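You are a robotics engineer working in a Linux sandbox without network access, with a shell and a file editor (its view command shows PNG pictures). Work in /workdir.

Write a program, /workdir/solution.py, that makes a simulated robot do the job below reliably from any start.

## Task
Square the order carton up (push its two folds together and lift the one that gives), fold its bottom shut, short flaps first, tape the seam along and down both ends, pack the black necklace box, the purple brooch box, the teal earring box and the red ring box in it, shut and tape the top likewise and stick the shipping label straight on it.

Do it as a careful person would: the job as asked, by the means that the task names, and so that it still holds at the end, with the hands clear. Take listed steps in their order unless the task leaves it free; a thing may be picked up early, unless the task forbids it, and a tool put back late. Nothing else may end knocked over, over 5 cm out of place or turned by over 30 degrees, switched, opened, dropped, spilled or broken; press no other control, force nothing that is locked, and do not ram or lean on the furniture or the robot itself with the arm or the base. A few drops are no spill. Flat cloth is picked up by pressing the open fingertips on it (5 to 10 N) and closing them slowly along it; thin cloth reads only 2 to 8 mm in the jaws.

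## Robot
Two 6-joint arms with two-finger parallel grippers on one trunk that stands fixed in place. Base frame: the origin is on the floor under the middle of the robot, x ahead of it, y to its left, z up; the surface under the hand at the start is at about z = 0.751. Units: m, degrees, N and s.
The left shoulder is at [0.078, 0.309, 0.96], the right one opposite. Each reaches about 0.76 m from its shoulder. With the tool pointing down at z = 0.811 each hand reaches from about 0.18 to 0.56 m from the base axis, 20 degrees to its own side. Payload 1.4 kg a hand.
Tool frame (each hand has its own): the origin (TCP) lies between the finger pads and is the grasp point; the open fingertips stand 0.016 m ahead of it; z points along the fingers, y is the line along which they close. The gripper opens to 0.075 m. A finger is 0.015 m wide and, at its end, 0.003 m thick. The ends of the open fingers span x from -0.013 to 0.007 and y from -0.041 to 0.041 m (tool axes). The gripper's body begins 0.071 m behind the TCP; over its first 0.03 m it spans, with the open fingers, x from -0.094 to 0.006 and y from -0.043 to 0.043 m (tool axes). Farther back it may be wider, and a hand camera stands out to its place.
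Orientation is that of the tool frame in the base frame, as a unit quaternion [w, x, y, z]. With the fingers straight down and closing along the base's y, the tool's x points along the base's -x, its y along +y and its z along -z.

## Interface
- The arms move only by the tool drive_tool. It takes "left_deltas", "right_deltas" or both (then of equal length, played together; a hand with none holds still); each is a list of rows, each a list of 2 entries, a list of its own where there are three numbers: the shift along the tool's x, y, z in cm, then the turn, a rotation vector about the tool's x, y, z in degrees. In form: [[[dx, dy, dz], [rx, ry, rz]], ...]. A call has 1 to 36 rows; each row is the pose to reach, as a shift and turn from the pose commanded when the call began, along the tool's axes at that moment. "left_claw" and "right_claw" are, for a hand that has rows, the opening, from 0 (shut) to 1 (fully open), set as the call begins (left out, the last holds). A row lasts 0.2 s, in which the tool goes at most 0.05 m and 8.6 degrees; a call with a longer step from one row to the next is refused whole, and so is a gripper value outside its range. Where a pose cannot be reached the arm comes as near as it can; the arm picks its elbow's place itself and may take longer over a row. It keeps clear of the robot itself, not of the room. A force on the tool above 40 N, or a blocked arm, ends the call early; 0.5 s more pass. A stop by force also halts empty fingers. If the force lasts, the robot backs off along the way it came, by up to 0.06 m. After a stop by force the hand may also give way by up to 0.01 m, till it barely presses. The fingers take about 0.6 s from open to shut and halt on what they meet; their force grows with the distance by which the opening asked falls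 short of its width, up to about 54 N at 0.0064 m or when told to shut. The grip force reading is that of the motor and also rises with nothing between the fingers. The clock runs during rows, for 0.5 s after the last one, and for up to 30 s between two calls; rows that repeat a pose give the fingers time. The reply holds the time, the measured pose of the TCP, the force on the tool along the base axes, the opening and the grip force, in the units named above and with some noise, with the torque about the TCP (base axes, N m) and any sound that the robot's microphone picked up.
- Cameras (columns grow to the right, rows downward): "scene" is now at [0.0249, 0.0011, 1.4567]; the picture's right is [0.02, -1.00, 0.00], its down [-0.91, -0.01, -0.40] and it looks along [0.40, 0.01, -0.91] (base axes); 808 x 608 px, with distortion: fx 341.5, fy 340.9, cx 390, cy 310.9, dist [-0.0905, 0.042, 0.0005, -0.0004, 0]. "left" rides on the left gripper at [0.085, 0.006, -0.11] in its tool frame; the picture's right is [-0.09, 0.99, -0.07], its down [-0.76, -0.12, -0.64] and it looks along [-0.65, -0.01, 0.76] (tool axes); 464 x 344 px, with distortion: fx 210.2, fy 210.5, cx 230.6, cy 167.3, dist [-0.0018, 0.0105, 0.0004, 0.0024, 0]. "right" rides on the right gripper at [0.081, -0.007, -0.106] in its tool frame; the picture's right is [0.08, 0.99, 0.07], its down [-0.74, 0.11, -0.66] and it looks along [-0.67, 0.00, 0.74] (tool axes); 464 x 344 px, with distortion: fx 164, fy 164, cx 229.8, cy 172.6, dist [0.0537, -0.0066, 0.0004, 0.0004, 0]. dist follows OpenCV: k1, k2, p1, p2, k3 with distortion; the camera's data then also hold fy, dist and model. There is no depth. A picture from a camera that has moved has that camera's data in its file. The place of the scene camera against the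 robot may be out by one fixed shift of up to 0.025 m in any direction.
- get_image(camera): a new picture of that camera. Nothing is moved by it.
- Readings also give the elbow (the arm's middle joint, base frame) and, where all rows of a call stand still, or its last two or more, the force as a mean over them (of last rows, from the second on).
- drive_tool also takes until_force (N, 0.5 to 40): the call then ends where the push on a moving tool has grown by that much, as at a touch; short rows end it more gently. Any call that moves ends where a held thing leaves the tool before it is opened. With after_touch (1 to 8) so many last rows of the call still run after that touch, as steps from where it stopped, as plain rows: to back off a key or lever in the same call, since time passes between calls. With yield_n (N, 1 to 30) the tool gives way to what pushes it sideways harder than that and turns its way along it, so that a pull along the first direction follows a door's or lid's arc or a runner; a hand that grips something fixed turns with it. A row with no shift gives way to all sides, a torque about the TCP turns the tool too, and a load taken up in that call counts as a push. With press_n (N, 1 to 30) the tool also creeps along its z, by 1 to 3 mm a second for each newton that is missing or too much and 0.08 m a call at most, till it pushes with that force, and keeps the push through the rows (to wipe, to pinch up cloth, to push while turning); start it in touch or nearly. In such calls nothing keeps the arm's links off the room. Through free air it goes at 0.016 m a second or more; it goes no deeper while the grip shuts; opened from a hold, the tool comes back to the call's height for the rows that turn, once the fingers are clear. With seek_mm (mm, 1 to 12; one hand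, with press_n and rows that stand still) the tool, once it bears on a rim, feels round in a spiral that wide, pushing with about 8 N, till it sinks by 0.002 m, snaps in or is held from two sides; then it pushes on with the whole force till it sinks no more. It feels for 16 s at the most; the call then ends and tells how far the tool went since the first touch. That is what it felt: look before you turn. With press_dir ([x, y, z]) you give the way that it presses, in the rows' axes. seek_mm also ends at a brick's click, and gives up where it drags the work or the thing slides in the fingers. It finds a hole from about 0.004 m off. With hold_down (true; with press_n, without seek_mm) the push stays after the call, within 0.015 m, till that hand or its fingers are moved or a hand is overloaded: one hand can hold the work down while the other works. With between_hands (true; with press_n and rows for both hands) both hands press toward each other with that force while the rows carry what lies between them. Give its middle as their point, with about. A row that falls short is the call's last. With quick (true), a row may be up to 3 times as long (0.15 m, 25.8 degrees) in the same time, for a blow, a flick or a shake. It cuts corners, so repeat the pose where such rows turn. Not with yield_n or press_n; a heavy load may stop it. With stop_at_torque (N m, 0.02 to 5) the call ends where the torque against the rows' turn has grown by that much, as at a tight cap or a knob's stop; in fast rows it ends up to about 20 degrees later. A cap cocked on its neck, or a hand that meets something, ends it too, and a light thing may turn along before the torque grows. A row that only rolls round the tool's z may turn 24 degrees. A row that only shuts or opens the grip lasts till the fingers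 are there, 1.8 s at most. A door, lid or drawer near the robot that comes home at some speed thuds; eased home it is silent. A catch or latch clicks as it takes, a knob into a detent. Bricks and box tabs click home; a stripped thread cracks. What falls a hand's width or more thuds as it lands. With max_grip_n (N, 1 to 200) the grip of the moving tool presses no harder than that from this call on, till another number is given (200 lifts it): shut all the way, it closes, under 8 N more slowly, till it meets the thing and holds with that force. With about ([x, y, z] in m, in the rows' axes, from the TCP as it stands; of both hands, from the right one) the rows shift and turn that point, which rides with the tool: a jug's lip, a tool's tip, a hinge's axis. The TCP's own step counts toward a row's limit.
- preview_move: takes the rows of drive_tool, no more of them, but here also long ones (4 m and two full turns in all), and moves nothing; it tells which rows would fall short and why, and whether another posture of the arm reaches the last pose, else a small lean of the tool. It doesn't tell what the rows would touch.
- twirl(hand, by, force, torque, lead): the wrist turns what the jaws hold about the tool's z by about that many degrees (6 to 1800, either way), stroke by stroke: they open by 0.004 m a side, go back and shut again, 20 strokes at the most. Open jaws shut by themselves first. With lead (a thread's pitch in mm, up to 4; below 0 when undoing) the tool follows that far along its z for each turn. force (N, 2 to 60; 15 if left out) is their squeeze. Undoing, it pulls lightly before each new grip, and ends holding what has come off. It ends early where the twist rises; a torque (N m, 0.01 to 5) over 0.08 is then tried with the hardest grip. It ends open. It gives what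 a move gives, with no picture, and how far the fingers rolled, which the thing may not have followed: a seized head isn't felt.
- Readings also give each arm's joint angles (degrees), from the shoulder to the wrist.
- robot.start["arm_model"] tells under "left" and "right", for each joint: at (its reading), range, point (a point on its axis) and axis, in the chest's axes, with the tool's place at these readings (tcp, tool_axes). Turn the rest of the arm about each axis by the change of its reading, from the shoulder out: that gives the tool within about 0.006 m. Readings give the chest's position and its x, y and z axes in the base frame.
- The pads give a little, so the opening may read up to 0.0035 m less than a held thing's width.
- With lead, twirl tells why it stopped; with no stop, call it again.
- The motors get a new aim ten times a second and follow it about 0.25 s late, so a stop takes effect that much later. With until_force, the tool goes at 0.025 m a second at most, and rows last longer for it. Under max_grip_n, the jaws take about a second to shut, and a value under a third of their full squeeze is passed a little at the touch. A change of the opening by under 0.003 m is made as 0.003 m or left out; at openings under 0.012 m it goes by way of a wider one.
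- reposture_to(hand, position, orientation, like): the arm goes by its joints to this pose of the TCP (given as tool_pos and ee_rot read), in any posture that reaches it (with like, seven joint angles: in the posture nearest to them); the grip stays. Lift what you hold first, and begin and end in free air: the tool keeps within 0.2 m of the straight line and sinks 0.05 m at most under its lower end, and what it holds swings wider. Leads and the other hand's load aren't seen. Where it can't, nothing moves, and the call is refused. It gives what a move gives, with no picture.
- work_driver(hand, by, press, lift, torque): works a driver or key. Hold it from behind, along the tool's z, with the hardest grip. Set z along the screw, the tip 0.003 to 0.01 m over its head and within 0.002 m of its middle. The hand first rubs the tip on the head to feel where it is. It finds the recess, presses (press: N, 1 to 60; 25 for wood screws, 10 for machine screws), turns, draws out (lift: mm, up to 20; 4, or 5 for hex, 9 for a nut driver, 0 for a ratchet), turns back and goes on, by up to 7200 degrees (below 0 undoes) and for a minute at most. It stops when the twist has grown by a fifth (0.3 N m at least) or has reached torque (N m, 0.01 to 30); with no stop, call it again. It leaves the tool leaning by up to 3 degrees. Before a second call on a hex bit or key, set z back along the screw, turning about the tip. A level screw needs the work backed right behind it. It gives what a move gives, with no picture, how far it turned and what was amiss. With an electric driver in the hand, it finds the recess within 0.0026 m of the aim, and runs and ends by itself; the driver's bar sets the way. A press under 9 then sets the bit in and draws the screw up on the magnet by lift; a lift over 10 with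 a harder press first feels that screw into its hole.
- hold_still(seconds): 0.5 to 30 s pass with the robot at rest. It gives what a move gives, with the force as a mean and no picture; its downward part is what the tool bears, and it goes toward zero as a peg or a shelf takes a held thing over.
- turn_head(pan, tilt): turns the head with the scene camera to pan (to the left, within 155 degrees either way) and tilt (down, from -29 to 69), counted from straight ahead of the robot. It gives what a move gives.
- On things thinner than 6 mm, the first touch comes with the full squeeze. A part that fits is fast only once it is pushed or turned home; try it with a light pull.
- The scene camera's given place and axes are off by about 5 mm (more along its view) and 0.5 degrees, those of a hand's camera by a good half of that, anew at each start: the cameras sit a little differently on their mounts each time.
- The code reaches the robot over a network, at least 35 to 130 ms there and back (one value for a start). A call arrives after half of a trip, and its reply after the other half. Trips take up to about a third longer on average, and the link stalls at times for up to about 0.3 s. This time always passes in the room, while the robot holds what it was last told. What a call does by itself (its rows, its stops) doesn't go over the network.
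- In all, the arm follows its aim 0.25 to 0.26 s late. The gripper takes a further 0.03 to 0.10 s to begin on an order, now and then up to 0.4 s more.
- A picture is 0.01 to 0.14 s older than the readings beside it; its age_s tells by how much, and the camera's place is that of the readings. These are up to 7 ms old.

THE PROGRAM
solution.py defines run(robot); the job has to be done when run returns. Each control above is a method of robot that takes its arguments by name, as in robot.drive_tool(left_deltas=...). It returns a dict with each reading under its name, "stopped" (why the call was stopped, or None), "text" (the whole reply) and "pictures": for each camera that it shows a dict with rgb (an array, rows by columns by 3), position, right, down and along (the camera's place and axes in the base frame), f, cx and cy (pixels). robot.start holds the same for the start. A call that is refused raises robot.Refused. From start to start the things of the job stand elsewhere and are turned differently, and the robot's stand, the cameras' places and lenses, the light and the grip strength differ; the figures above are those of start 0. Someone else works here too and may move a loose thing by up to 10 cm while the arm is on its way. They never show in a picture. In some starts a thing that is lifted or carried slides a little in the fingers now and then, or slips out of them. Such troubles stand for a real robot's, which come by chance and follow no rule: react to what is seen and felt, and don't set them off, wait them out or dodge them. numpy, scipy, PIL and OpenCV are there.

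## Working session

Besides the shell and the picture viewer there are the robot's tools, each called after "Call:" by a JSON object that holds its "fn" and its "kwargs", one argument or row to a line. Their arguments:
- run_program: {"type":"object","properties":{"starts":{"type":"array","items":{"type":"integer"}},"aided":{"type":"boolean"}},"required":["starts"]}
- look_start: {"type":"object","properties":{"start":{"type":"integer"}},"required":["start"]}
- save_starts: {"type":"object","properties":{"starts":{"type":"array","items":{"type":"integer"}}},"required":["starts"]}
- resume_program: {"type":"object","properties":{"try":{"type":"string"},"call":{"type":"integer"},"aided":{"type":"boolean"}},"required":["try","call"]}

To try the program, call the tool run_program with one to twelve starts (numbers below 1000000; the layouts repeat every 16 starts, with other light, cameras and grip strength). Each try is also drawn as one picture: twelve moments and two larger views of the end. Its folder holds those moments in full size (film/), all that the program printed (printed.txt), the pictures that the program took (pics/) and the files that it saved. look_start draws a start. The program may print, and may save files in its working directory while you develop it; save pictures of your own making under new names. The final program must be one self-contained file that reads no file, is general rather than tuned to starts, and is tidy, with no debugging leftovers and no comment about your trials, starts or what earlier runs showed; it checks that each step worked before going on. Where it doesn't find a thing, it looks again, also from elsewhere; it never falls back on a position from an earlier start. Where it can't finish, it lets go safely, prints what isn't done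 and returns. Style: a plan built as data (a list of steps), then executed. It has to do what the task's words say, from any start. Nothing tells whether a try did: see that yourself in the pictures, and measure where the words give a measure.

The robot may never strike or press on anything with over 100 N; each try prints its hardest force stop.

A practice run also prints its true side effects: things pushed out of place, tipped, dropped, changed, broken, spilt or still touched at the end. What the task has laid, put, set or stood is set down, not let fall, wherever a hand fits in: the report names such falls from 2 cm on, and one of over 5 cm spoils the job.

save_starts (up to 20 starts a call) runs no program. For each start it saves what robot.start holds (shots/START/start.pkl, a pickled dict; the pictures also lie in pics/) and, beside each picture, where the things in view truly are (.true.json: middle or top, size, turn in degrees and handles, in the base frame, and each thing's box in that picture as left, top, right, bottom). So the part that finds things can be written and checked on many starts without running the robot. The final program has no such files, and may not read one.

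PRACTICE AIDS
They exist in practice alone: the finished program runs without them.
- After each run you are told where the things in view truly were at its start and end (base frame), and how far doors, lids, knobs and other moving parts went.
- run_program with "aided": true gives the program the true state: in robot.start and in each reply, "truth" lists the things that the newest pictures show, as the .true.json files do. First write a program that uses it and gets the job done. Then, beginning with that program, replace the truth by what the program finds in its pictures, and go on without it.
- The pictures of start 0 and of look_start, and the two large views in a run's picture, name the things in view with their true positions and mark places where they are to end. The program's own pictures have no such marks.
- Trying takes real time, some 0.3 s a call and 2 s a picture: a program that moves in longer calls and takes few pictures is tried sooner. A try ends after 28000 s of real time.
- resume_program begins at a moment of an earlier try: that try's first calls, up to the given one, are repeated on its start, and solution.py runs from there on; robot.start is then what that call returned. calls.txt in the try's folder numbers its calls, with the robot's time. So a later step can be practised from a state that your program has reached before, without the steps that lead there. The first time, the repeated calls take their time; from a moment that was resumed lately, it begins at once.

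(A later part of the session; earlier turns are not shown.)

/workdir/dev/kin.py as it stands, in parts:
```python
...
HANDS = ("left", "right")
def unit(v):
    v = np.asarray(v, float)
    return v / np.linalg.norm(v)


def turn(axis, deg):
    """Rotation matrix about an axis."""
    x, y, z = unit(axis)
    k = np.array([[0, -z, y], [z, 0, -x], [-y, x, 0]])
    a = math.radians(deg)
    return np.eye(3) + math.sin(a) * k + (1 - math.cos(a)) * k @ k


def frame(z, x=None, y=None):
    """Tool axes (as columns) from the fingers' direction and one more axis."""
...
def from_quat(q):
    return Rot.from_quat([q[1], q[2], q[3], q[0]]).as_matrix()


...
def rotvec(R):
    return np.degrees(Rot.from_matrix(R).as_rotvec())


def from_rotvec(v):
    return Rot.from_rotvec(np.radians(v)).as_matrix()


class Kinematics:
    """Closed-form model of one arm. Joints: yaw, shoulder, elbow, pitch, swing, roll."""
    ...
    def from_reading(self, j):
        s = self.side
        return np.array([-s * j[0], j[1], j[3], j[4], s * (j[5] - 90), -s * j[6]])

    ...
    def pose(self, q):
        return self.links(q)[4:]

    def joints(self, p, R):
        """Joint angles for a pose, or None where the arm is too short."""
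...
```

```bash
cd /workdir/runs/003_start0 && ls . pics film | tr '\n' ' '; head -75 printed.txt | cut -c1-400; head -5 calls.txt | cut -c1-300
```

```text
.: calls.txt film film.png pics printed.txt solution.py  film: 00_0s.png 01_7s.png 02_9s.png 03_10s.png 04_16s.png 05_24s.png 06_30s.png 07_36s.png 08_42s.png 09_49s.png 10_54s.png 11_54s.png  pics: 000_left.json 000_left.png 000_right.json 000_right.png 000_scene.json 000_scene.png 005_scene.json 005_scene.png 007_scene.json 007_scene.png 009_right.json 009_right.png 012_right.json 012_right.png 014_right.json 014_right.png 016_right.json 016_right.png 019_right.json 019_right.png 021_right.json 021_right.png 024_right.json 024_right.png 026_right.json 026_right.png 029_right.json 029_right.png 031_right.json 031_right.png 036_left.json 036_left.png 038_left.json 038_left.png 041_left.json 041_left.png /workdir/runs/003_start0 ['Refused', 'start']
go right [ 0.15 -0.58  1.  ] margin 6.080905908870818
  dt 4.1 err [0.3 1.1 0.2] [-0.2  0.1  0.2] [-1.   4.6 -3.5] None []
clock: 4.2
left_tool_pos: [0.2821, 0.433, 0.965]
left_ee_rot: [-0.001, -0.001, 1.0, 0.005]
left_wrist_force: [0.8, 0.1, -1.2]
left_mean force: [0.11, -0.26, -0.16]
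left_torque: [0.0, -0.01, 0.02]
left_finger_gap: 0.075
left_grasp_force: 0.0
left_joint angles: [-26.3, 5.4, 0.0, 102.3, 72.0, 90.6, -26.2]
left_elbow: [0.1001, 0.3202, 1.2229]
right_tool_pos: [0.1503, -0.5789, 1.0002]
right_ee_rot: [0.0, 0.572, 0.82, -0.002]
right_wrist_force: [-1.0, 4.6, -3.5]
right_mean force: [-1.82, 6.05, -3.59]
right_torque: [-0.05, 0.02, -0.04]
right_finger_gap: 0.075
right_grasp_force: 0.0
right_joint angles: [-71.7, 14.4, 0.0, 83.7, 81.8, 90.2, -1.9]
right_elbow: [0.0869, -0.3811, 1.2159]
right joints allow a turn about the tool's z of: [120.0, -120.0]
chest position: [0.0001, 0.0002, 0.9602]
chest axes: [[1.0, 0.0, 0.0], [0.0, 1.0, 0.0], [0.0, 0.0, 1.0]]
head pan, tilt: [0.9, 66.1]
dict_keys(['stopped', 'text', 'clock', 'left_tool_pos', 'left_ee_rot', 'left_wrist_force', 'left_mean force', 'left_torque', 'left_finger_gap', 'left_grasp_force', 'left_joint angles', 'left_elbow', 'right_tool_pos', 'right_ee_rot', 'right_wrist_force', 'right_mean force', 'right_torque', 'right_finger_gap', 'right_grasp_force', 'right_joint angles', 'right_elbow', "right joints allow a turn about
go left [0.15 0.58 1.  ] margin 6.080905908870818
  dt 2.86 err [ 0.2 -1.  -0.3] [ 0.3  0.  -0.7] [-1.1 -4.1 -2.7] None []
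clock: 8.5
left_tool_pos: [0.1502, 0.579, 0.9997]
left_ee_rot: [0.001, -0.569, 0.823, 0.002]
left_wrist_force: [-0.6, -4.3, -2.6]
left_torque: [0.08, 0.02, -0.05]
left_finger_gap: 0.075
left_grasp_force: 0.0
left_joint angles: [-71.6, 14.3, 0.0, 83.8, 81.6, 90.2, -2.3]
left_elbow: [0.0868, 0.381, 1.2159]
right_tool_pos: [0.1503, -0.5788, 1.0002]
right_ee_rot: [0.0, 0.572, 0.82, -0.002]
right_wrist_force: [-0.5, 5.3, -2.9]
right_torque: [-0.07, -0.01, -0.02]
right_finger_gap: 0.075
right_grasp_force: 0.0
right_joint angles: [-71.7, 14.4, 0.0, 83.7, 81.8, 90.2, -1.9]
right_elbow: [0.0869, -0.3811, 1.2159]
chest position: [0.0001, 0.0002, 0.9602]
chest axes: [[1.0, 0.0, 0.0], [0.0, 1.0, 0.0], [0.0, 0.0, 1.0]]
head pan, tilt: [-19.9, 40.1]
1.4214601516723633 taken dict_keys(['stopped', 'text', 'taken', 'truth', 'pictures'])
{'name': 'black necklace box', 'centre': [0.35, 0.165, 0.765], 'size': [0.042, 0.125, 0.028], 'yaw': 89.0, 'tilt': 0, 'foot_top_z': [0.751, 0.779]}
{'name': 'order carton inside', 'top': [0.371, -0.175, 0.827], 'size': [0.198, 0.133], 'yaw': -122.0}
{'name': 'purple brooch box', 'centre': [0.334, 0.034, 0.767], 'size': [0.054, 0.085, 0.032], 'yaw': 172.0, 'tilt': 0, 'foot_top_z': [0.751, 0.783]}
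{'name': 'teal earring box', 'centre': [0.469, 0.064, 0.766], 'size': [0.05, 0.07, 0.03], 'yaw': -102.0, 'tilt': 0, 'foot_top_z': [0.751, 0.781]}
{'name': 'red ring box', 'centre': [0.47, 0.169, 0.771], 'size': [0.048, 0.048, 0.04], 'yaw': -96.0, 'tilt': 0, 'foot_top_z': [0.751, 0.791]}
{'name': 'shipping label', 'centre': [0.589, 0.061, 0.826], 'size': [0.076, 0.114, 0.0], 'yaw': -97.0, 'tilt': 0, 'foot_top_z': [0.826, 0.827]}
{'name': 'red tape gun', 'centre': [0.433, -0.507, 0.78], 'size': [0.307, 0.125, 0.058], 'yaw': 7.0, 'tilt': 0, 'foot_top_z': [0.751, 0.809], 'handles': [[0.343, -0.535, 0.78]]}
{'name': 'order carton back wall', 'centre': [0.331, -0.321, 0.761], 'moves': 'turns', 'axis': [-0.85, 0.52, 0.0], 'pivot': [0.276, -0.41, 0.759], 'now': 178.0, 'shut_open': [90.0, 0.0]}
{'name': 'order carton back bottom flap', 'centre': [0.259, -0.276, 0.761], 'handles': [[0.217, -0.29, 0.761]], 'moves': 'turns', 'axis': [-0.52, -0.85, 0.0], 'pivot': [0.291, -0.296, 0.761], 'now': 0.0, 'shut_open': [90.0, 0.0]}
{'name': 'order carton back top flap', 'centre': [0.403, -0.365, 0.761], 'handles': [[0.427, -0.38, 0.761]], 'moves': 'turns', 'axis': [0.52, 0.85, 0.0], 'pivot': [0.371, -0.345, 0.761], 'now': 0.0, 'shut_open': [90.0, 0.0]}
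go right [ 0.44114119 -0.5         0.91487411] margin 26.133627395576923
  dt 3.6 err [-4.8  0.9  1.8] [ 0.   0.4 -0.3] [-6.1  2.9 -1.8] None []
go right [ 0.53678151 -0.48        0.8696916 ] margin 4.4252700153382865
  dt 2.0 err [ 0.2 -0.4  5.6] [ 0.2 -1.   0.4] [-7.5  1.8 -0.5] None []
go right [ 0.51490155 -0.46599212  0.87002215] margin 31.95941908662551
  dt 2.99 err [-0.8 -0.2 -5.5] [0.7 0.6 0.4] [ 5.9 -2.5 -0.2] None []
go right [ 0.44045387 -0.44586122  0.87317396] margin 46.176737775835065
  dt 1.6 err [ 0.6 -0.7 -4.4] [1.  0.9 0.3] [ 5.9 -0.5  0. ] None []
go right [ 0.37928861 -0.5         0.95763836] margin 26.17393978036995
  dt 3.63 err [-0.8  0.2 -7.4] [ 0.   1.  -0.1] [ 1.2  0.6 -2.4] None []
go right [ 0.49477684 -0.50904677  0.88767728] margin 10.201200946892982
  dt 2.63 err [-2.7 -2.1  3.1] [-0.5 -0.2 -0.7] [-8.8  4.3 -1.9] None []
go right [ 0.45665201 -0.3         0.96212236] margin 2.152946919254987
  dt 3.0 err [ 3.2 -0.4 -4.8] [ 0.5 -0.1  0. ] [6.8 0.1 1.3] None []
go right [ 0.61100992 -0.36        1.01579196] margin 44.062694434683756
1 4.2 s drive_tool
2 7.2 s drive_tool
3 8.5 s turn_head
4 8.6 s get_image
5 9.8 s turn_head
```

```bash
cd /workdir && cat > dev/mont.py <<'E'
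#!/usr/bin/env python3
"""mont.py out.png cols scale file[:x0,y0,x1,y1][:r] ...   (r = rotate 180)"""
import sys
from PIL import Image, ImageDraw
out,cols,sc=sys.argv[1],int(sys.argv[2]),float(sys.argv[3])
ims=[]
for a in sys.argv[4:]:
    p=a.split(':'); im=Image.open(p[0]).convert('RGB')
    for o in p[1:]:
        im=im.rotate(180) if o=='r' else im.crop(tuple(map(int,o.split(','))))
    im=im.resize((int(im.width*sc),int(im.height*sc)),Image.LANCZOS)
    d=ImageDraw.Draw(im); d.rectangle((0,0,90,11),fill='black'); d.text((1,0),p[0].split('/')[-1][:-4],fill='yellow')
    ims.append(im)
w=max(i.width for i in ims);h=max(i.height for i in ims)
M=Image.new('RGB',(w*cols,h*((len(ims)+cols-1)//cols)))
for k,i in enumerate(ims): M.paste(i,((k%cols)*w,(k//cols)*h))
M.save(out)
E
chmod +x dev/mont.py; P=runs/003_start0/pics; dev/mont.py v/a.png 3 1.3 $P/009_right.png:r $P/012_right.png:r $P/014_right.png:r $P/016_right.png:r $P/019_right.png:r $P/021_right.png:r; dev/mont.py v/b.png 3 1.3 $P/026_right.png:r $P/029_right.png:r $P/031_right.png:r $P/036_left.png:r $P/038_left.png:r $P/041_left.png:r;  dev/mont.py v/c.png 1 3 $P/007_scene.png:200,0,700,400
```

```text
(no output)
```

View /workdir/v/a.png

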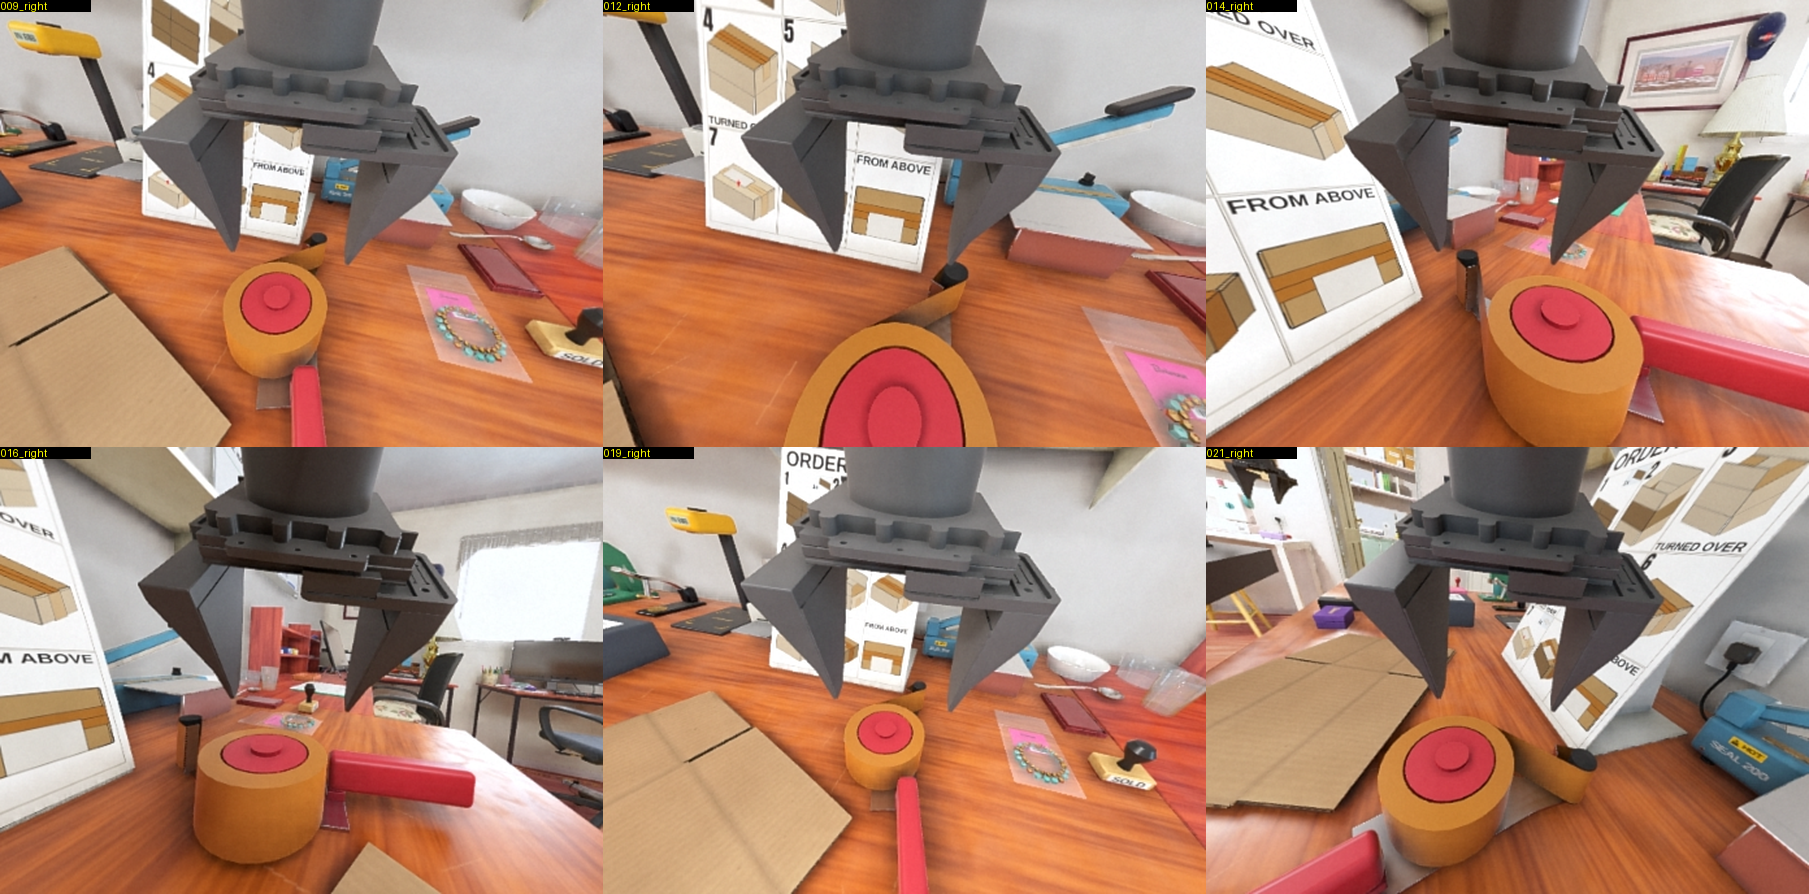

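View /workdir/v/b.png

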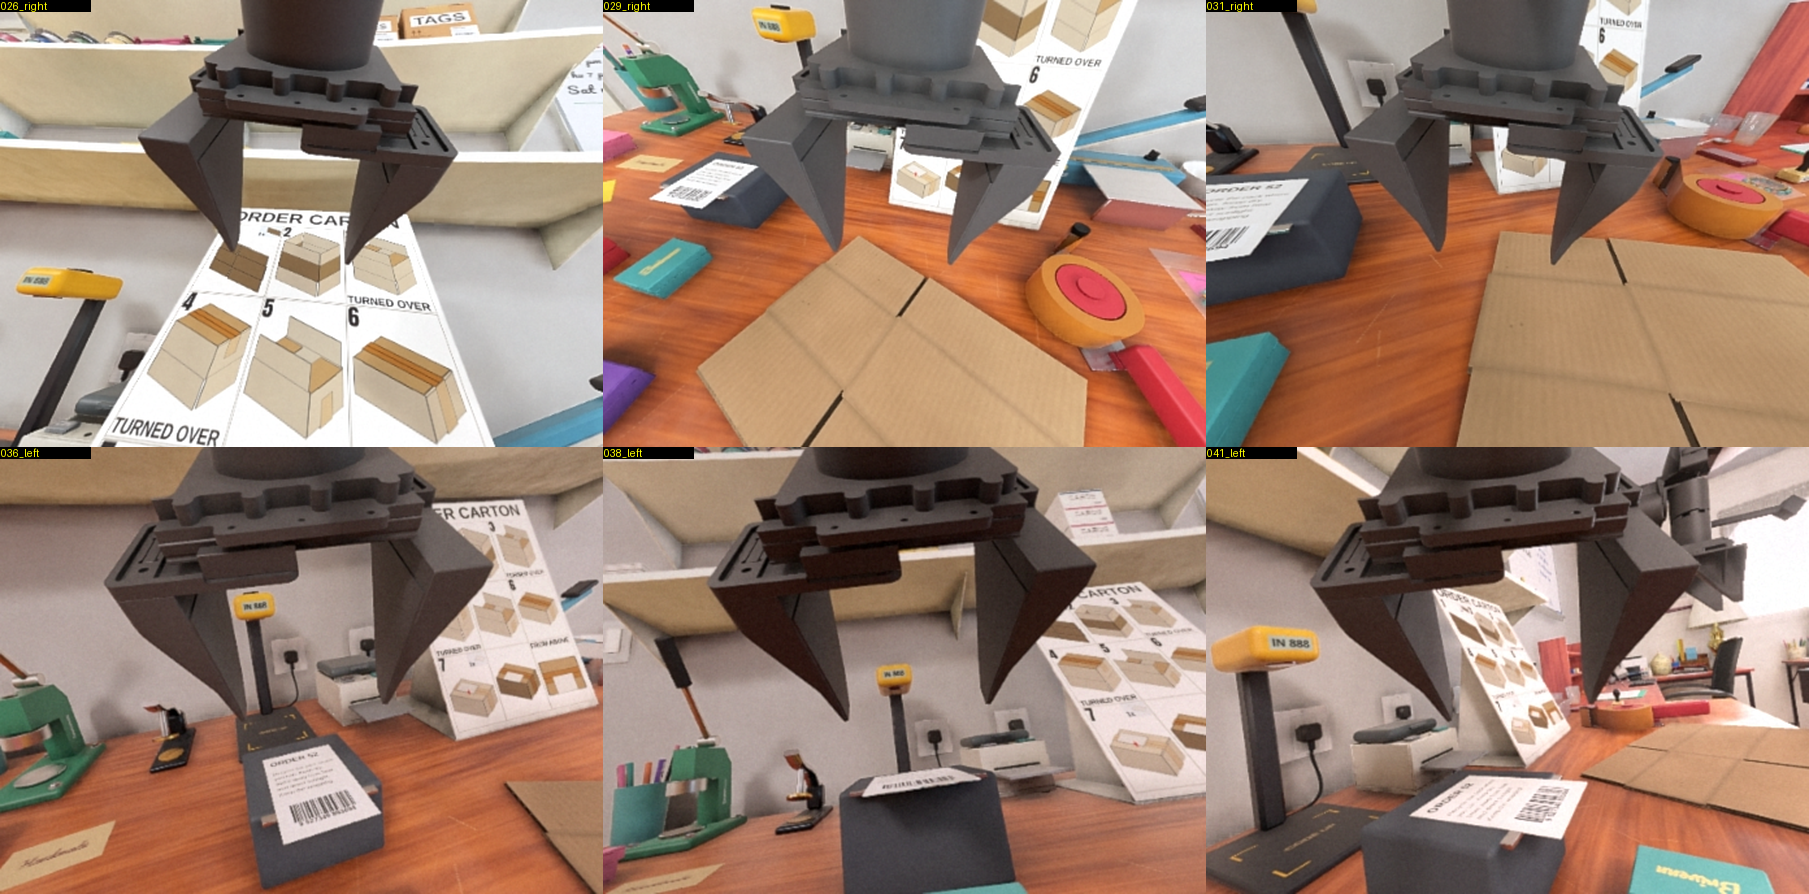

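View /workdir/v/c.png

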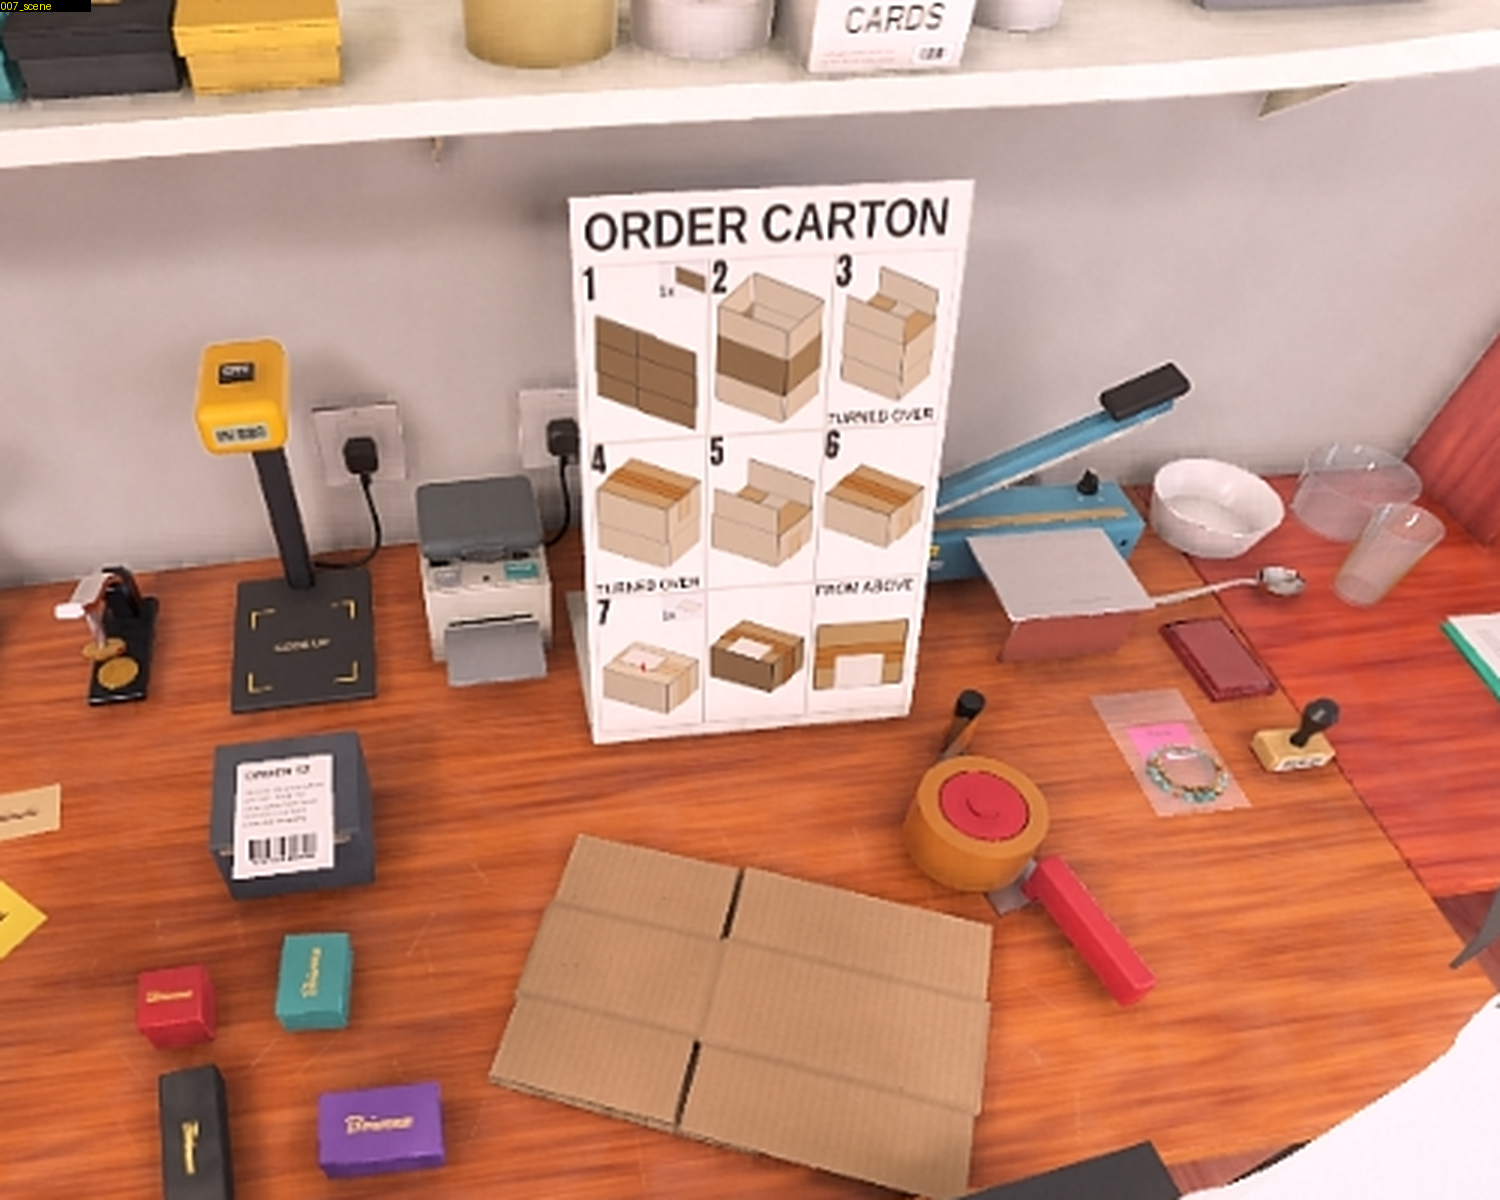

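Call:
{"fn": "save_starts", "kwargs": {
  "starts": [16,17,18,19,20,21,22,23,24,25,26,27,28,29,30,31,34,50,1002,77777]
}}

```text
shots/16: start.pkl, pics/000_scene.true.json, pics/000_right.true.json, pics/000_left.true.json
shots/17: start.pkl, pics/000_scene.true.json, pics/000_right.true.json, pics/000_left.true.json
shots/18: start.pkl, pics/000_scene.true.json, pics/000_right.true.json, pics/000_left.true.json
shots/19: start.pkl, pics/000_scene.true.json, pics/000_right.true.json, pics/000_left.true.json
shots/20: start.pkl, pics/000_scene.true.json, pics/000_right.true.json, pics/000_left.true.json
shots/21: start.pkl, pics/000_scene.true.json, pics/000_right.true.json, pics/000_left.true.json
shots/22: start.pkl, pics/000_scene.true.json, pics/000_right.true.json, pics/000_left.true.json
shots/23: start.pkl, pics/000_scene.true.json, pics/000_right.true.json, pics/000_left.true.json
shots/24: start.pkl, pics/000_scene.true.json, pics/000_right.true.json, pics/000_left.true.json
shots/25: start.pkl, pics/000_scene.true.json, pics/000_right.true.json, pics/000_left.true.json
shots/26: start.pkl, pics/000_scene.true.json, pics/000_right.true.json, pics/000_left.true.json
shots/27: start.pkl, pics/000_scene.true.json, pics/000_right.true.json, pics/000_left.true.json
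shots/28: start.pkl, pics/000_scene.true.json, pics/000_right.true.json, pics/000_left.true.json
shots/29: start.pkl, pics/000_scene.true.json, pics/000_right.true.json, pics/000_left.true.json
shots/30: start.pkl, pics/000_scene.true.json, pics/000_right.true.json, pics/000_left.true.json
shots/31: start.pkl, pics/000_scene.true.json, pics/000_right.true.json, pics/000_left.true.json
shots/34: start.pkl, pics/000_scene.true.json, pics/000_right.true.json, pics/000_left.true.json
shots/50: start.pkl, pics/000_scene.true.json, pics/000_right.true.json, pics/000_left.true.json
shots/1002: start.pkl, pics/000_scene.true.json, pics/000_right.true.json, pics/000_left.true.json
shots/77777: start.pkl, pics/000_scene.true.json, pics/000_right.true.json, pics/000_left.true.json
```

```bash
cd /workdir && cat > /tmp/b.py <<'E'
import json,pickle
for s in (0,16,1,17,77777,2,18,34,50,10,26,1002):
    d={}
    for c in ['scene','left','right']:
        for t in json.load(open(f'shots/{s}/pics/000_{c}.true.json'))['things']: d[t['name']]=t
    print(s,[(d[n].get('centre',d[n].get('top')),d[n]['size'],d[n]['yaw']) for n in ('order carton inside','red ring box','shipping label','red tape gun') if n in d])
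E
python3 /tmp/b.py; python3 -c "
from PIL import Image
print(Image.open('runs/003_start0/film.png').size, Image.open('runs/003_start0/film/05_24s.png').size)"
```

```text
0 [([0.371, -0.175, 0.827], [0.198, 0.133], -122.0), ([0.47, 0.169, 0.771], [0.048, 0.048, 0.04], -96.0), ([0.589, 0.061, 0.826], [0.076, 0.114, 0.0], -97.0), ([0.433, -0.507, 0.78], [0.307, 0.125, 0.058], 7.0)]
16 [([0.371, -0.175, 0.827], [0.198, 0.133], -122.0), ([0.47, 0.169, 0.771], [0.048, 0.048, 0.04], -96.0), ([0.589, 0.061, 0.826], [0.076, 0.114, 0.0], -97.0)]
1 [([0.353, -0.194, 0.822], [0.198, 0.133], -89.0), ([0.457, 0.141, 0.766], [0.048, 0.048, 0.04], -132.0), ([0.533, 0.03, 0.822], [0.076, 0.114, 0.0], -90.0)]
17 [([0.353, -0.194, 0.822], [0.198, 0.133], -89.0), ([0.457, 0.141, 0.766], [0.048, 0.048, 0.04], -132.0), ([0.533, 0.03, 0.822], [0.076, 0.114, 0.0], -90.0)]
77777 [([0.353, -0.194, 0.822], [0.198, 0.133], -89.0), ([0.457, 0.141, 0.766], [0.048, 0.048, 0.04], -132.0), ([0.533, 0.03, 0.822], [0.076, 0.114, 0.0], -90.0)]
2 [([0.392, -0.304, 0.83], [0.198, 0.133], -14.0), ([0.472, 0.055, 0.775], [0.048, 0.048, 0.04], -76.0), ([0.575, -0.05, 0.83], [0.076, 0.114, 0.0], -101.0)]
18 [([0.392, -0.304, 0.83], [0.198, 0.133], -14.0), ([0.472, 0.055, 0.775], [0.048, 0.048, 0.04], -76.0), ([0.575, -0.05, 0.83], [0.076, 0.114, 0.0], -101.0), ([0.427, -0.609, 0.784], [0.307, 0.125, 0.058], 11.0)]
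34 [([0.392, -0.304, 0.83], [0.198, 0.133], -14.0), ([0.472, 0.055, 0.775], [0.048, 0.048, 0.04], -76.0), ([0.575, -0.05, 0.83], [0.076, 0.114, 0.0], -101.0)]
50 [([0.392, -0.304, 0.83], [0.198, 0.133], -14.0), ([0.472, 0.055, 0.775], [0.048, 0.048, 0.04], -76.0), ([0.575, -0.05, 0.83], [0.076, 0.114, 0.0], -101.0)]
10 [([0.492, -0.217, 0.832], [0.198, 0.133], -111.0), ([0.525, 0.102, 0.776], [0.048, 0.048, 0.04], -51.0), ([0.628, -0.027, 0.831], [0.076, 0.114, 0.0], -96.0)]
26 [([0.492, -0.217, 0.832], [0.198, 0.133], -111.0), ([0.525, 0.101, 0.776], [0.048, 0.048, 0.04], -51.0), ([0.628, -0.027, 0.831], [0.076, 0.114, 0.0], -96.0)]
1002 [([0.492, -0.217, 0.832], [0.198, 0.133], -111.0), ([0.525, 0.101, 0.776], [0.048, 0.048, 0.04], -51.0), ([0.628, -0.027, 0.831], [0.076, 0.114, 0.0], -96.0)]
(1280, 1000) (640, 400)
```

View /workdir/runs/003_start0/film.png

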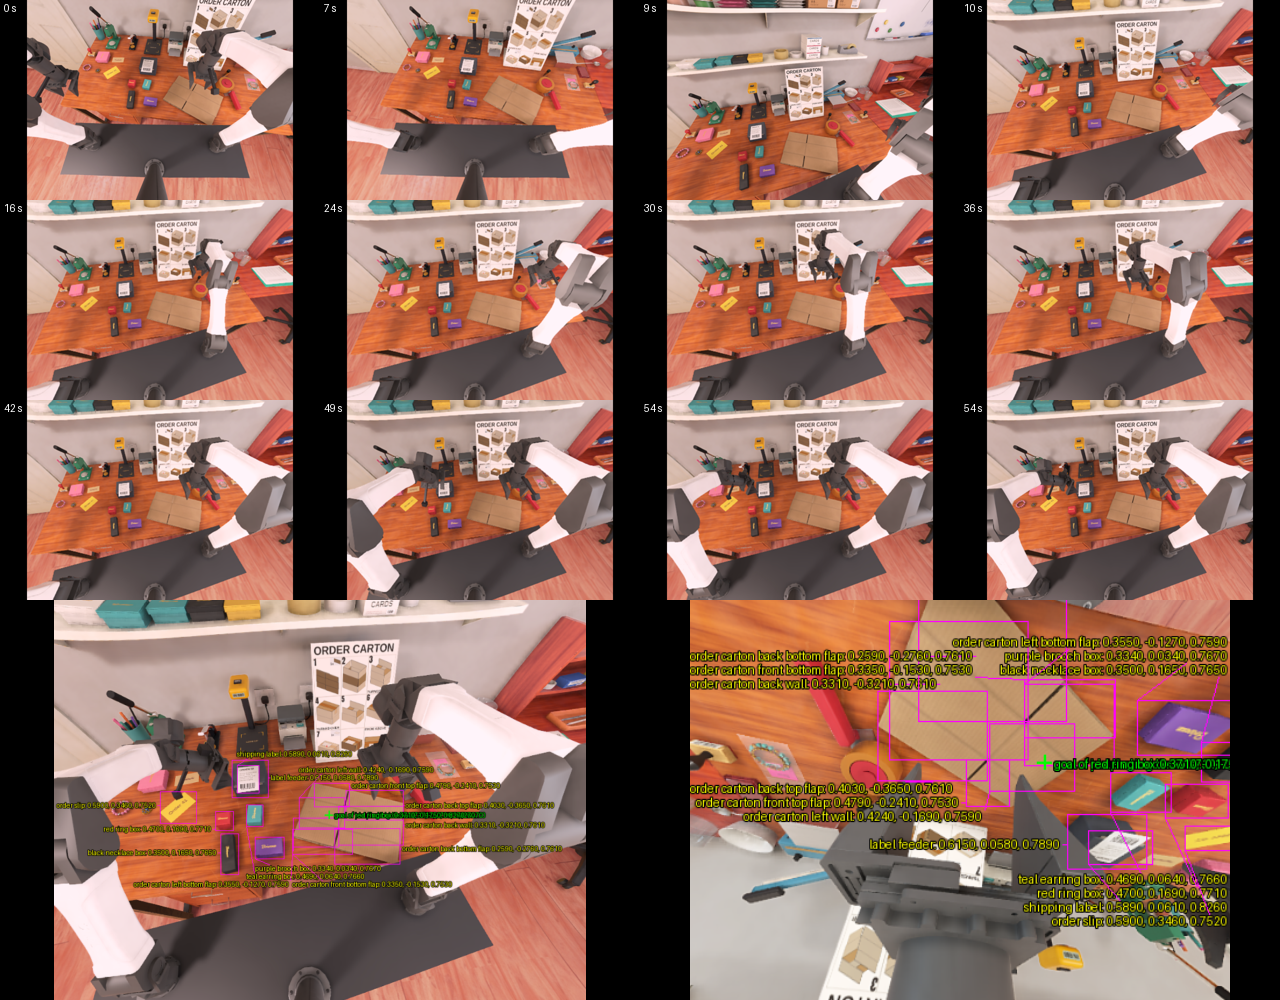

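```bash
cd /workdir && cat > dev/rig.py <<'E'


class Arm:
    """Latest readings of one arm and the pose that it was last told to hold."""

    def __init__(self, hand, reply):
        self.hand = hand
        self.kin = Kinematics(hand)
        self.read(reply)
        self.aim = (self.p.copy(), self.R.copy())

    def read(self, reply):
        h = self.hand
        self.q = self.kin.from_reading(reply[h + "_joint angles"])
        self.p = np.array(reply[h + "_tool_pos"], float)
        self.R = from_quat(reply[h + "_ee_rot"])
        self.force = np.array(reply.get(h + "_mean force", reply[h + "_wrist_force"]), float)
        self.torque = np.array(reply[h + "_torque"], float)
        self.gap = reply[h + "_finger_gap"]
        self.grip = reply[h + "_grasp_force"]


def blend(a, b, s):
    return a[0] + s * (b[0] - a[0]), from_rotvec(s * rotvec(b[1] @ a[1].T)) @ a[1]


def apart(a, b):
    return np.linalg.norm(a[0] - b[0]), np.linalg.norm(rotvec(a[1].T @ b[1]))


class Rig:
    def __init__(self, robot):
        self.robot = robot
        self.arm = {h: Arm(h, robot.start) for h in HANDS}
        self.reply = robot.start

    def take(self, reply):
        self.reply = reply
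        for a in self.arm.values():
            a.read(reply)
        return reply

    def rows(self, paths, claws=None, **options):
        """Play lists of poses, one per row. Returns why the robot stopped, or None."""
        n = max(len(p) for p in paths.values())
        paths = {h: list(p) + [p[-1]] * (n - len(p)) for h, p in paths.items()}
        for i in range(0, n, 36):
            call = dict(options)
            for h, path in paths.items():
                p0, R0 = self.arm[h].aim
                call[h + "_deltas"] = [[(100 * R0.T @ (p - p0)).tolist(), rotvec(R0.T @ R).tolist()]
                                       for p, R in path[i:i + 36]]
                if claws and h in claws and i == 0:
                    call[h + "_claw"] = float(claws[h])
            reply = self.take(self.robot.drive_tool(**call))
            for h, path in paths.items():
                a = self.arm[h]
                a.aim = (a.p.copy(), a.R.copy()) if reply["stopped"] else path[i:i + 36][-1]
            after_call(self, call, reply)
            if reply["stopped"]:
                return reply["stopped"]
        return None

    def line(self, goals, step=0.025, claws=None, rest=0, **options):
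        """Straight moves through lists of poses; the hands pass their k-th poses together."""
        goals = {h: g if isinstance(g, list) else [g] for h, g in goals.items()}
        paths = {h: [] for h in goals}
        at = {h: self.arm[h].aim for h in goals}
        for k in range(max(len(g) for g in goals.values())):
            to = {h: g[min(k, len(g) - 1)] for h, g in goals.items()}
            to = {h: (np.array(p, float), R) for h, (p, R) in to.items()}
            n = max(max(1, math.ceil(d / step - 1e-6), math.ceil(a / 7.5)) for d, a in (apart(at[h], to[h]) for h in goals))
            for h in goals:
                paths[h] += [blend(at[h], to[h], (i + 1) / n) for i in range(n)]
            at = to
        return self.rows({h: p + p[-1:] * rest for h, p in paths.items()}, claws, **options)

    def swing(self, goals, claws=None):
        """Free moves that are straight in the joints."""
        ends = {h: (self.arm[h].kin.joints(*self.arm[h].aim), self.arm[h].kin.joints(np.array(g[0], float), g[1])) for h, g in goals.items()}
        n = 1
        while True:
            paths = {h: [self.arm[h].kin.pose(a + (b - a) * i / n) for i in range(n + 1)] for h, (a, b) in ends.items()}
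            worst = max(max(d / 0.045, a / 8.2) for p in paths.values() for d, a in map(apart, p, p[1:]))
            if worst <= 1:
                return self.rows({h: p[1:] for h, p in paths.items()}, claws)
            n = max(n + 1, int(n * worst))
E
cat > dev/dbg.py <<'E'

import os, pickle, time, json
np.set_printoptions(precision=3, suppress=True, linewidth=200)
_LOG = open('log.txt', 'w') if os.path.basename(os.getcwd()) != 'workdir' else None
_CALLS = []
TRUTH = {}
def log(*a):
    print(*a, file=_LOG, flush=True)
def note_truth(reply):
    for t in reply.get('truth') or []:
        TRUTH[t['name']] = t
def carton_state(reply):
    s = []
    for t in reply.get('truth') or []:
        n = t['name']
        if 'now' in t: s.append('%s=%g' % (''.join(w[0] for w in n.split()[2:]) if 'back' not in n else 'k' + ''.join(w[0] for w in n.split()[3:]), t['now']))
        elif n == 'order carton': s.append('C%s y%g t%g' % (t['centre'], t['yaw'], t['tilt']))
    return ' '.join(sorted(s))
def after_call(rig, call, reply):
    note_truth(reply)
    _CALLS.append(dict(call=call, reply={k: v for k, v in reply.items() if k != 'pictures'}, aim={h: a.aim for h, a in rig.arm.items()}))
    pickle.dump(_CALLS, open('calls.pkl', 'wb'))
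    s = 't=%.1f' % reply['clock']
    for h, a in rig.arm.items():
        if h + '_deltas' in call:
            s += ' %s%s e%s f%s g%.4f' % (h[0], a.p, np.round(1000 * (a.p - a.aim[0])).astype(int), np.round(a.force).astype(int), a.gap)
    extra = [l for l in reply['text'].split('\n') if not l.startswith(('left_', 'right_', 'clock', 'chest', 'head pan', 'left joints', 'right joints'))]
    log(s, reply['stopped'] or '', ' / '.join(extra), carton_state(reply))
def snap(rig, cam, name):
    r = rig.robot.get_image(camera=cam)
    note_truth(r)
    p = r['pictures'][cam]
    cv2.imwrite(name + '.png', np.ascontiguousarray(p['rgb'][..., ::-1]))
    pickle.dump(dict(pic=p, truth=r.get('truth'), arms={h: (a.p, a.R, a.q, a.gap, a.force, a.torque) for h, a in rig.arm.items()}), open(name + '.pkl', 'wb'))
    log('SNAP', name, carton_state(r))
    return p
DOWN = frame(-Z, -X)
def lean(hand, p, pitch, roll=0):
    """tool leaning out in the arm's own plane"""
    d = np.array(p)[:2] - Kinematics(hand).base[:2]
    return turn(Z, math.degrees(math.atan2(d[1], d[0]))) @ turn(Y, -pitch) @ DOWN @ turn(Z, roll)
PARK = {'left': (np.array([0.15, 0.58, 1.0]), turn(Z, 70) @ DOWN), 'right': (np.array([0.15, -0.58, 1.0]), turn(Z, -70) @ DOWN)}
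E
cat > dev/exp2.py <<'E'

def run(robot):
    g = Rig(robot); note_truth(robot.start)
    L, Rr = g.arm['left'], g.arm['right']
    T = TRUTH; z0 = T['black necklace box']['foot_top_z'][0]
    C = np.array(T['order carton back wall']['pivot']); Dp = np.array(T['order carton left wall']['pivot'])
    u = unit((C - Dp) * [1, 1, 0]); v = np.cross(Z, u)
    A = Dp - 0.145 * u; A[2] = z0; B = A + 0.21 * u
    log(A, B, C, u, z0)
    RL = frame(-Z + 0.15 * u + 0.15 * v, x=-v); RR = frame(-Z - 0.2 * u + 0.15 * v, x=-v)
    tip = np.array([-0.003, 0, 0.016])
    pl = A - 0.025 * u; pr = B + 0.17 * u
    g.swing({'left': (pl + 0.08 * Z - RL @ tip, RL), 'right': (pr + 0.1 * Z - RR @ tip, RR)}, claws={'left': 0.3, 'right': 0.3})
    g.line({'left': (pl + 0.025 * Z - RL @ tip, RL), 'right': (pr + 0.025 * Z - RR @ tip, RR)}, step=0.015)
    log(robot.preview_move(right_deltas=[[[0, 0, 1], [0, 0, 0]], [[0, 0, 80], [0, 0, 0]]])['text'])
    for h, p, R in (('left', pl, RL), ('right', pr, RR)):
        g.line({h: (p - 0.025 * Z - R @ tip, R)}, step=0.004, until_force=5)
        log('tip z', (g.arm[h].p + g.arm[h].R @ tip)[2] - z0)
        g.line({h: g.arm[h].aim}, rest=2)
        g.line({h: (g.arm[h].aim[0] + 0.002 * Z, g.arm[h].aim[1])}, rest=2)
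    snap(g, 'scene', 's0'); snap(g, 'left', 'l0'); snap(g, 'right', 'r0')
    g.line({'left': (L.aim[0] + 0.027 * u, L.aim[1]), 'right': (Rr.aim[0] - 0.027 * u, Rr.aim[1])}, step=0.005, rest=2)
    snap(g, 'right', 'r1')
    o = Rr.aim[0] - 0.145 * u
    for a0, a1 in ((0, 15), (15, 45), (45, 90), (90, 110)):
        g.line({'right': [(o + turn(-v, a) @ u * (0.145 - 0.005 * min(1, a / 10) - 0.015 * min(1, a / 60)), RR) for a in range(a0 + 5, a1 + 1, 5)]}, step=0.01, rest=2)
        snap(g, 'scene', 's%d' % a1)
    g.line({'right': [(o + turn(-v, a) @ u * 0.125, RR) for a in range(105, 30, -5)]}, step=0.01, rest=2)
    snap(g, 'scene', 'sback')
    r = robot.hold_still(seconds=5); log(carton_state(r))
    g.line({'left': (L.aim[0] + 0.1 * Z - 0.03 * u, L.aim[1]), 'right': (Rr.aim[0] + 0.1 * Z, Rr.aim[1])})
    snap(g, 'scene', 'send')
E
cat > mk.sh <<'E'
#!/bin/sh
cd /workdir; cat dev/kin.py dev/rig.py dev/dbg.py "$@" > solution.py; python3 -c "import ast;ast.parse(open('solution.py').read())"
E
chmod +x mk.sh; ./mk.sh dev/exp2.py
```

```text
(no output)
```

Call:
{"fn": "run_program", "kwargs": {
  "starts": [3],
  "aided": true
}}

```text
start 3: the program ran to its end; ended at 44 s after 27 calls; force stops 0; side effects: none; picture: runs/005_start3/film.png
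truly, at the start (base frame, m): order carton middle [0.466, -0.13, 0.746], turned -87.0 degrees; black necklace box middle [0.392, 0.201, 0.759], turned -120.0 degrees; order carton inside top [0.424, -0.132, 0.82], turned -87.0 degrees; purple brooch box middle [0.351, 0.082, 0.761], turned -90.0 degrees; teal earring box middle [0.457, 0.096, 0.76], turned -101.0 degrees; red ring box middle [0.498, 0.204, 0.765], turned -83.0 degrees; shipping label middle [0.595, 0.101, 0.82], turned -95.0 degrees; order carton left bottom flap middle [0.384, -0.101, 0.752], turned to 0.0 degrees (shut 90.0, open 0.0); order carton front bottom flap middle [0.382, -0.133, 0.746], turned to 0.0 degrees (shut 90.0, open 0.0); order carton left wall middle [0.465, -0.097, 0.752], turned to 2.0 degrees (shut 90.0, open 0.0); order carton back bottom flap middle [0.389, -0.278, 0.755], turned to 0.0 degrees (shut 90.0, open 0.0); order carton back wall middle [0.473, -0.274, 0.755], turned to 178.0 degrees (shut 90.0, open 0.0); order carton left top flap middle [0.545, -0.093, 0.752], turned to 0.0 degrees (shut 90.0, open 0.0); order carton front top flap middle [0.55, -0.126, 0.746], turned to 0.0 degrees (shut 90.0, open 0.0); order carton back top flap middle [0.557, -0.271, 0.755], turned to 0.0 degrees (shut 90.0, open 0.0); label feeder middle [0.621, 0.098, 0.782], turned -95.0 degrees
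truly, at the end (base frame, m): order carton middle [0.466, -0.119, 0.746], turned -89.0 degrees; black necklace box middle [0.392, 0.201, 0.759], turned -120.0 degrees; order carton inside top [0.424, -0.12, 0.82], turned -89.0 degrees; purple brooch box middle [0.351, 0.082, 0.761], turned -90.0 degrees; teal earring box middle [0.457, 0.096, 0.76], turned -101.0 degrees; red ring box middle [0.498, 0.204, 0.765], turned -83.0 degrees; shipping label middle [0.595, 0.101, 0.82], turned -95.0 degrees; order carton left wall middle [0.466, -0.086, 0.752], turned to 2.0 degrees (shut 90.0, open 0.0); order carton left bottom flap middle [0.385, -0.088, 0.752], turned to 0.0 degrees (shut 90.0, open 0.0); order carton left top flap middle [0.547, -0.085, 0.752], turned to 0.0 degrees (shut 90.0, open 0.0); order carton front bottom flap middle [0.382, -0.12, 0.747], turned to 0.0 degrees (shut 90.0, open 0.0); order carton back wall middle [0.469, -0.264, 0.755], turned to 178.0 degrees (shut 90.0, open 0.0); order carton front top flap middle [0.551, -0.117, 0.747], turned to 0.0 degrees (shut 90.0, open 0.0); label feeder middle [0.621, 0.098, 0.782], turned -95.0 degrees; order carton back top flap middle [0.553, -0.262, 0.755], turned to 0.0 degrees (shut 90.0, open 0.0); red tape gun middle [0.552, -0.458, 0.774], turned 28.0 degrees
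truly, parts that move: order carton left bottom flap turns from 90 (shut) to 0 (open) degrees: 0 at the start, 0 to 0 on the way, 0 at the end; order carton front bottom flap turns from 90 (shut) to 0 (open) degrees: 0 at the start, 0 to 0 on the way, 0 at the end; order carton left wall turns from 90 (shut) to 0 (open) degrees: 2 at the start, 2 to 2 on the way, 2 at the end; order carton back bottom flap turns from 90 (shut) to 0 (open) degrees: 0 at the start, 0 to 0 on the way, 0 at the end; order carton back wall turns from 90 (shut) to 0 (open) degrees: 178 at the start, 178 to 178 on the way, 178 at the end; order carton left top flap turns from 90 (shut) to 0 (open) degrees: 0 at the start, 0 to 0 on the way, 0 at the end; order carton front top flap turns from 90 (shut) to 0 (open) degrees: 0 at the start, 0 to 0 on the way, 0 at the end; order carton back top flap turns from 90 (shut) to 0 (open) degrees: 0 at the start, 0 to 0 on the way, 0 at the end
```

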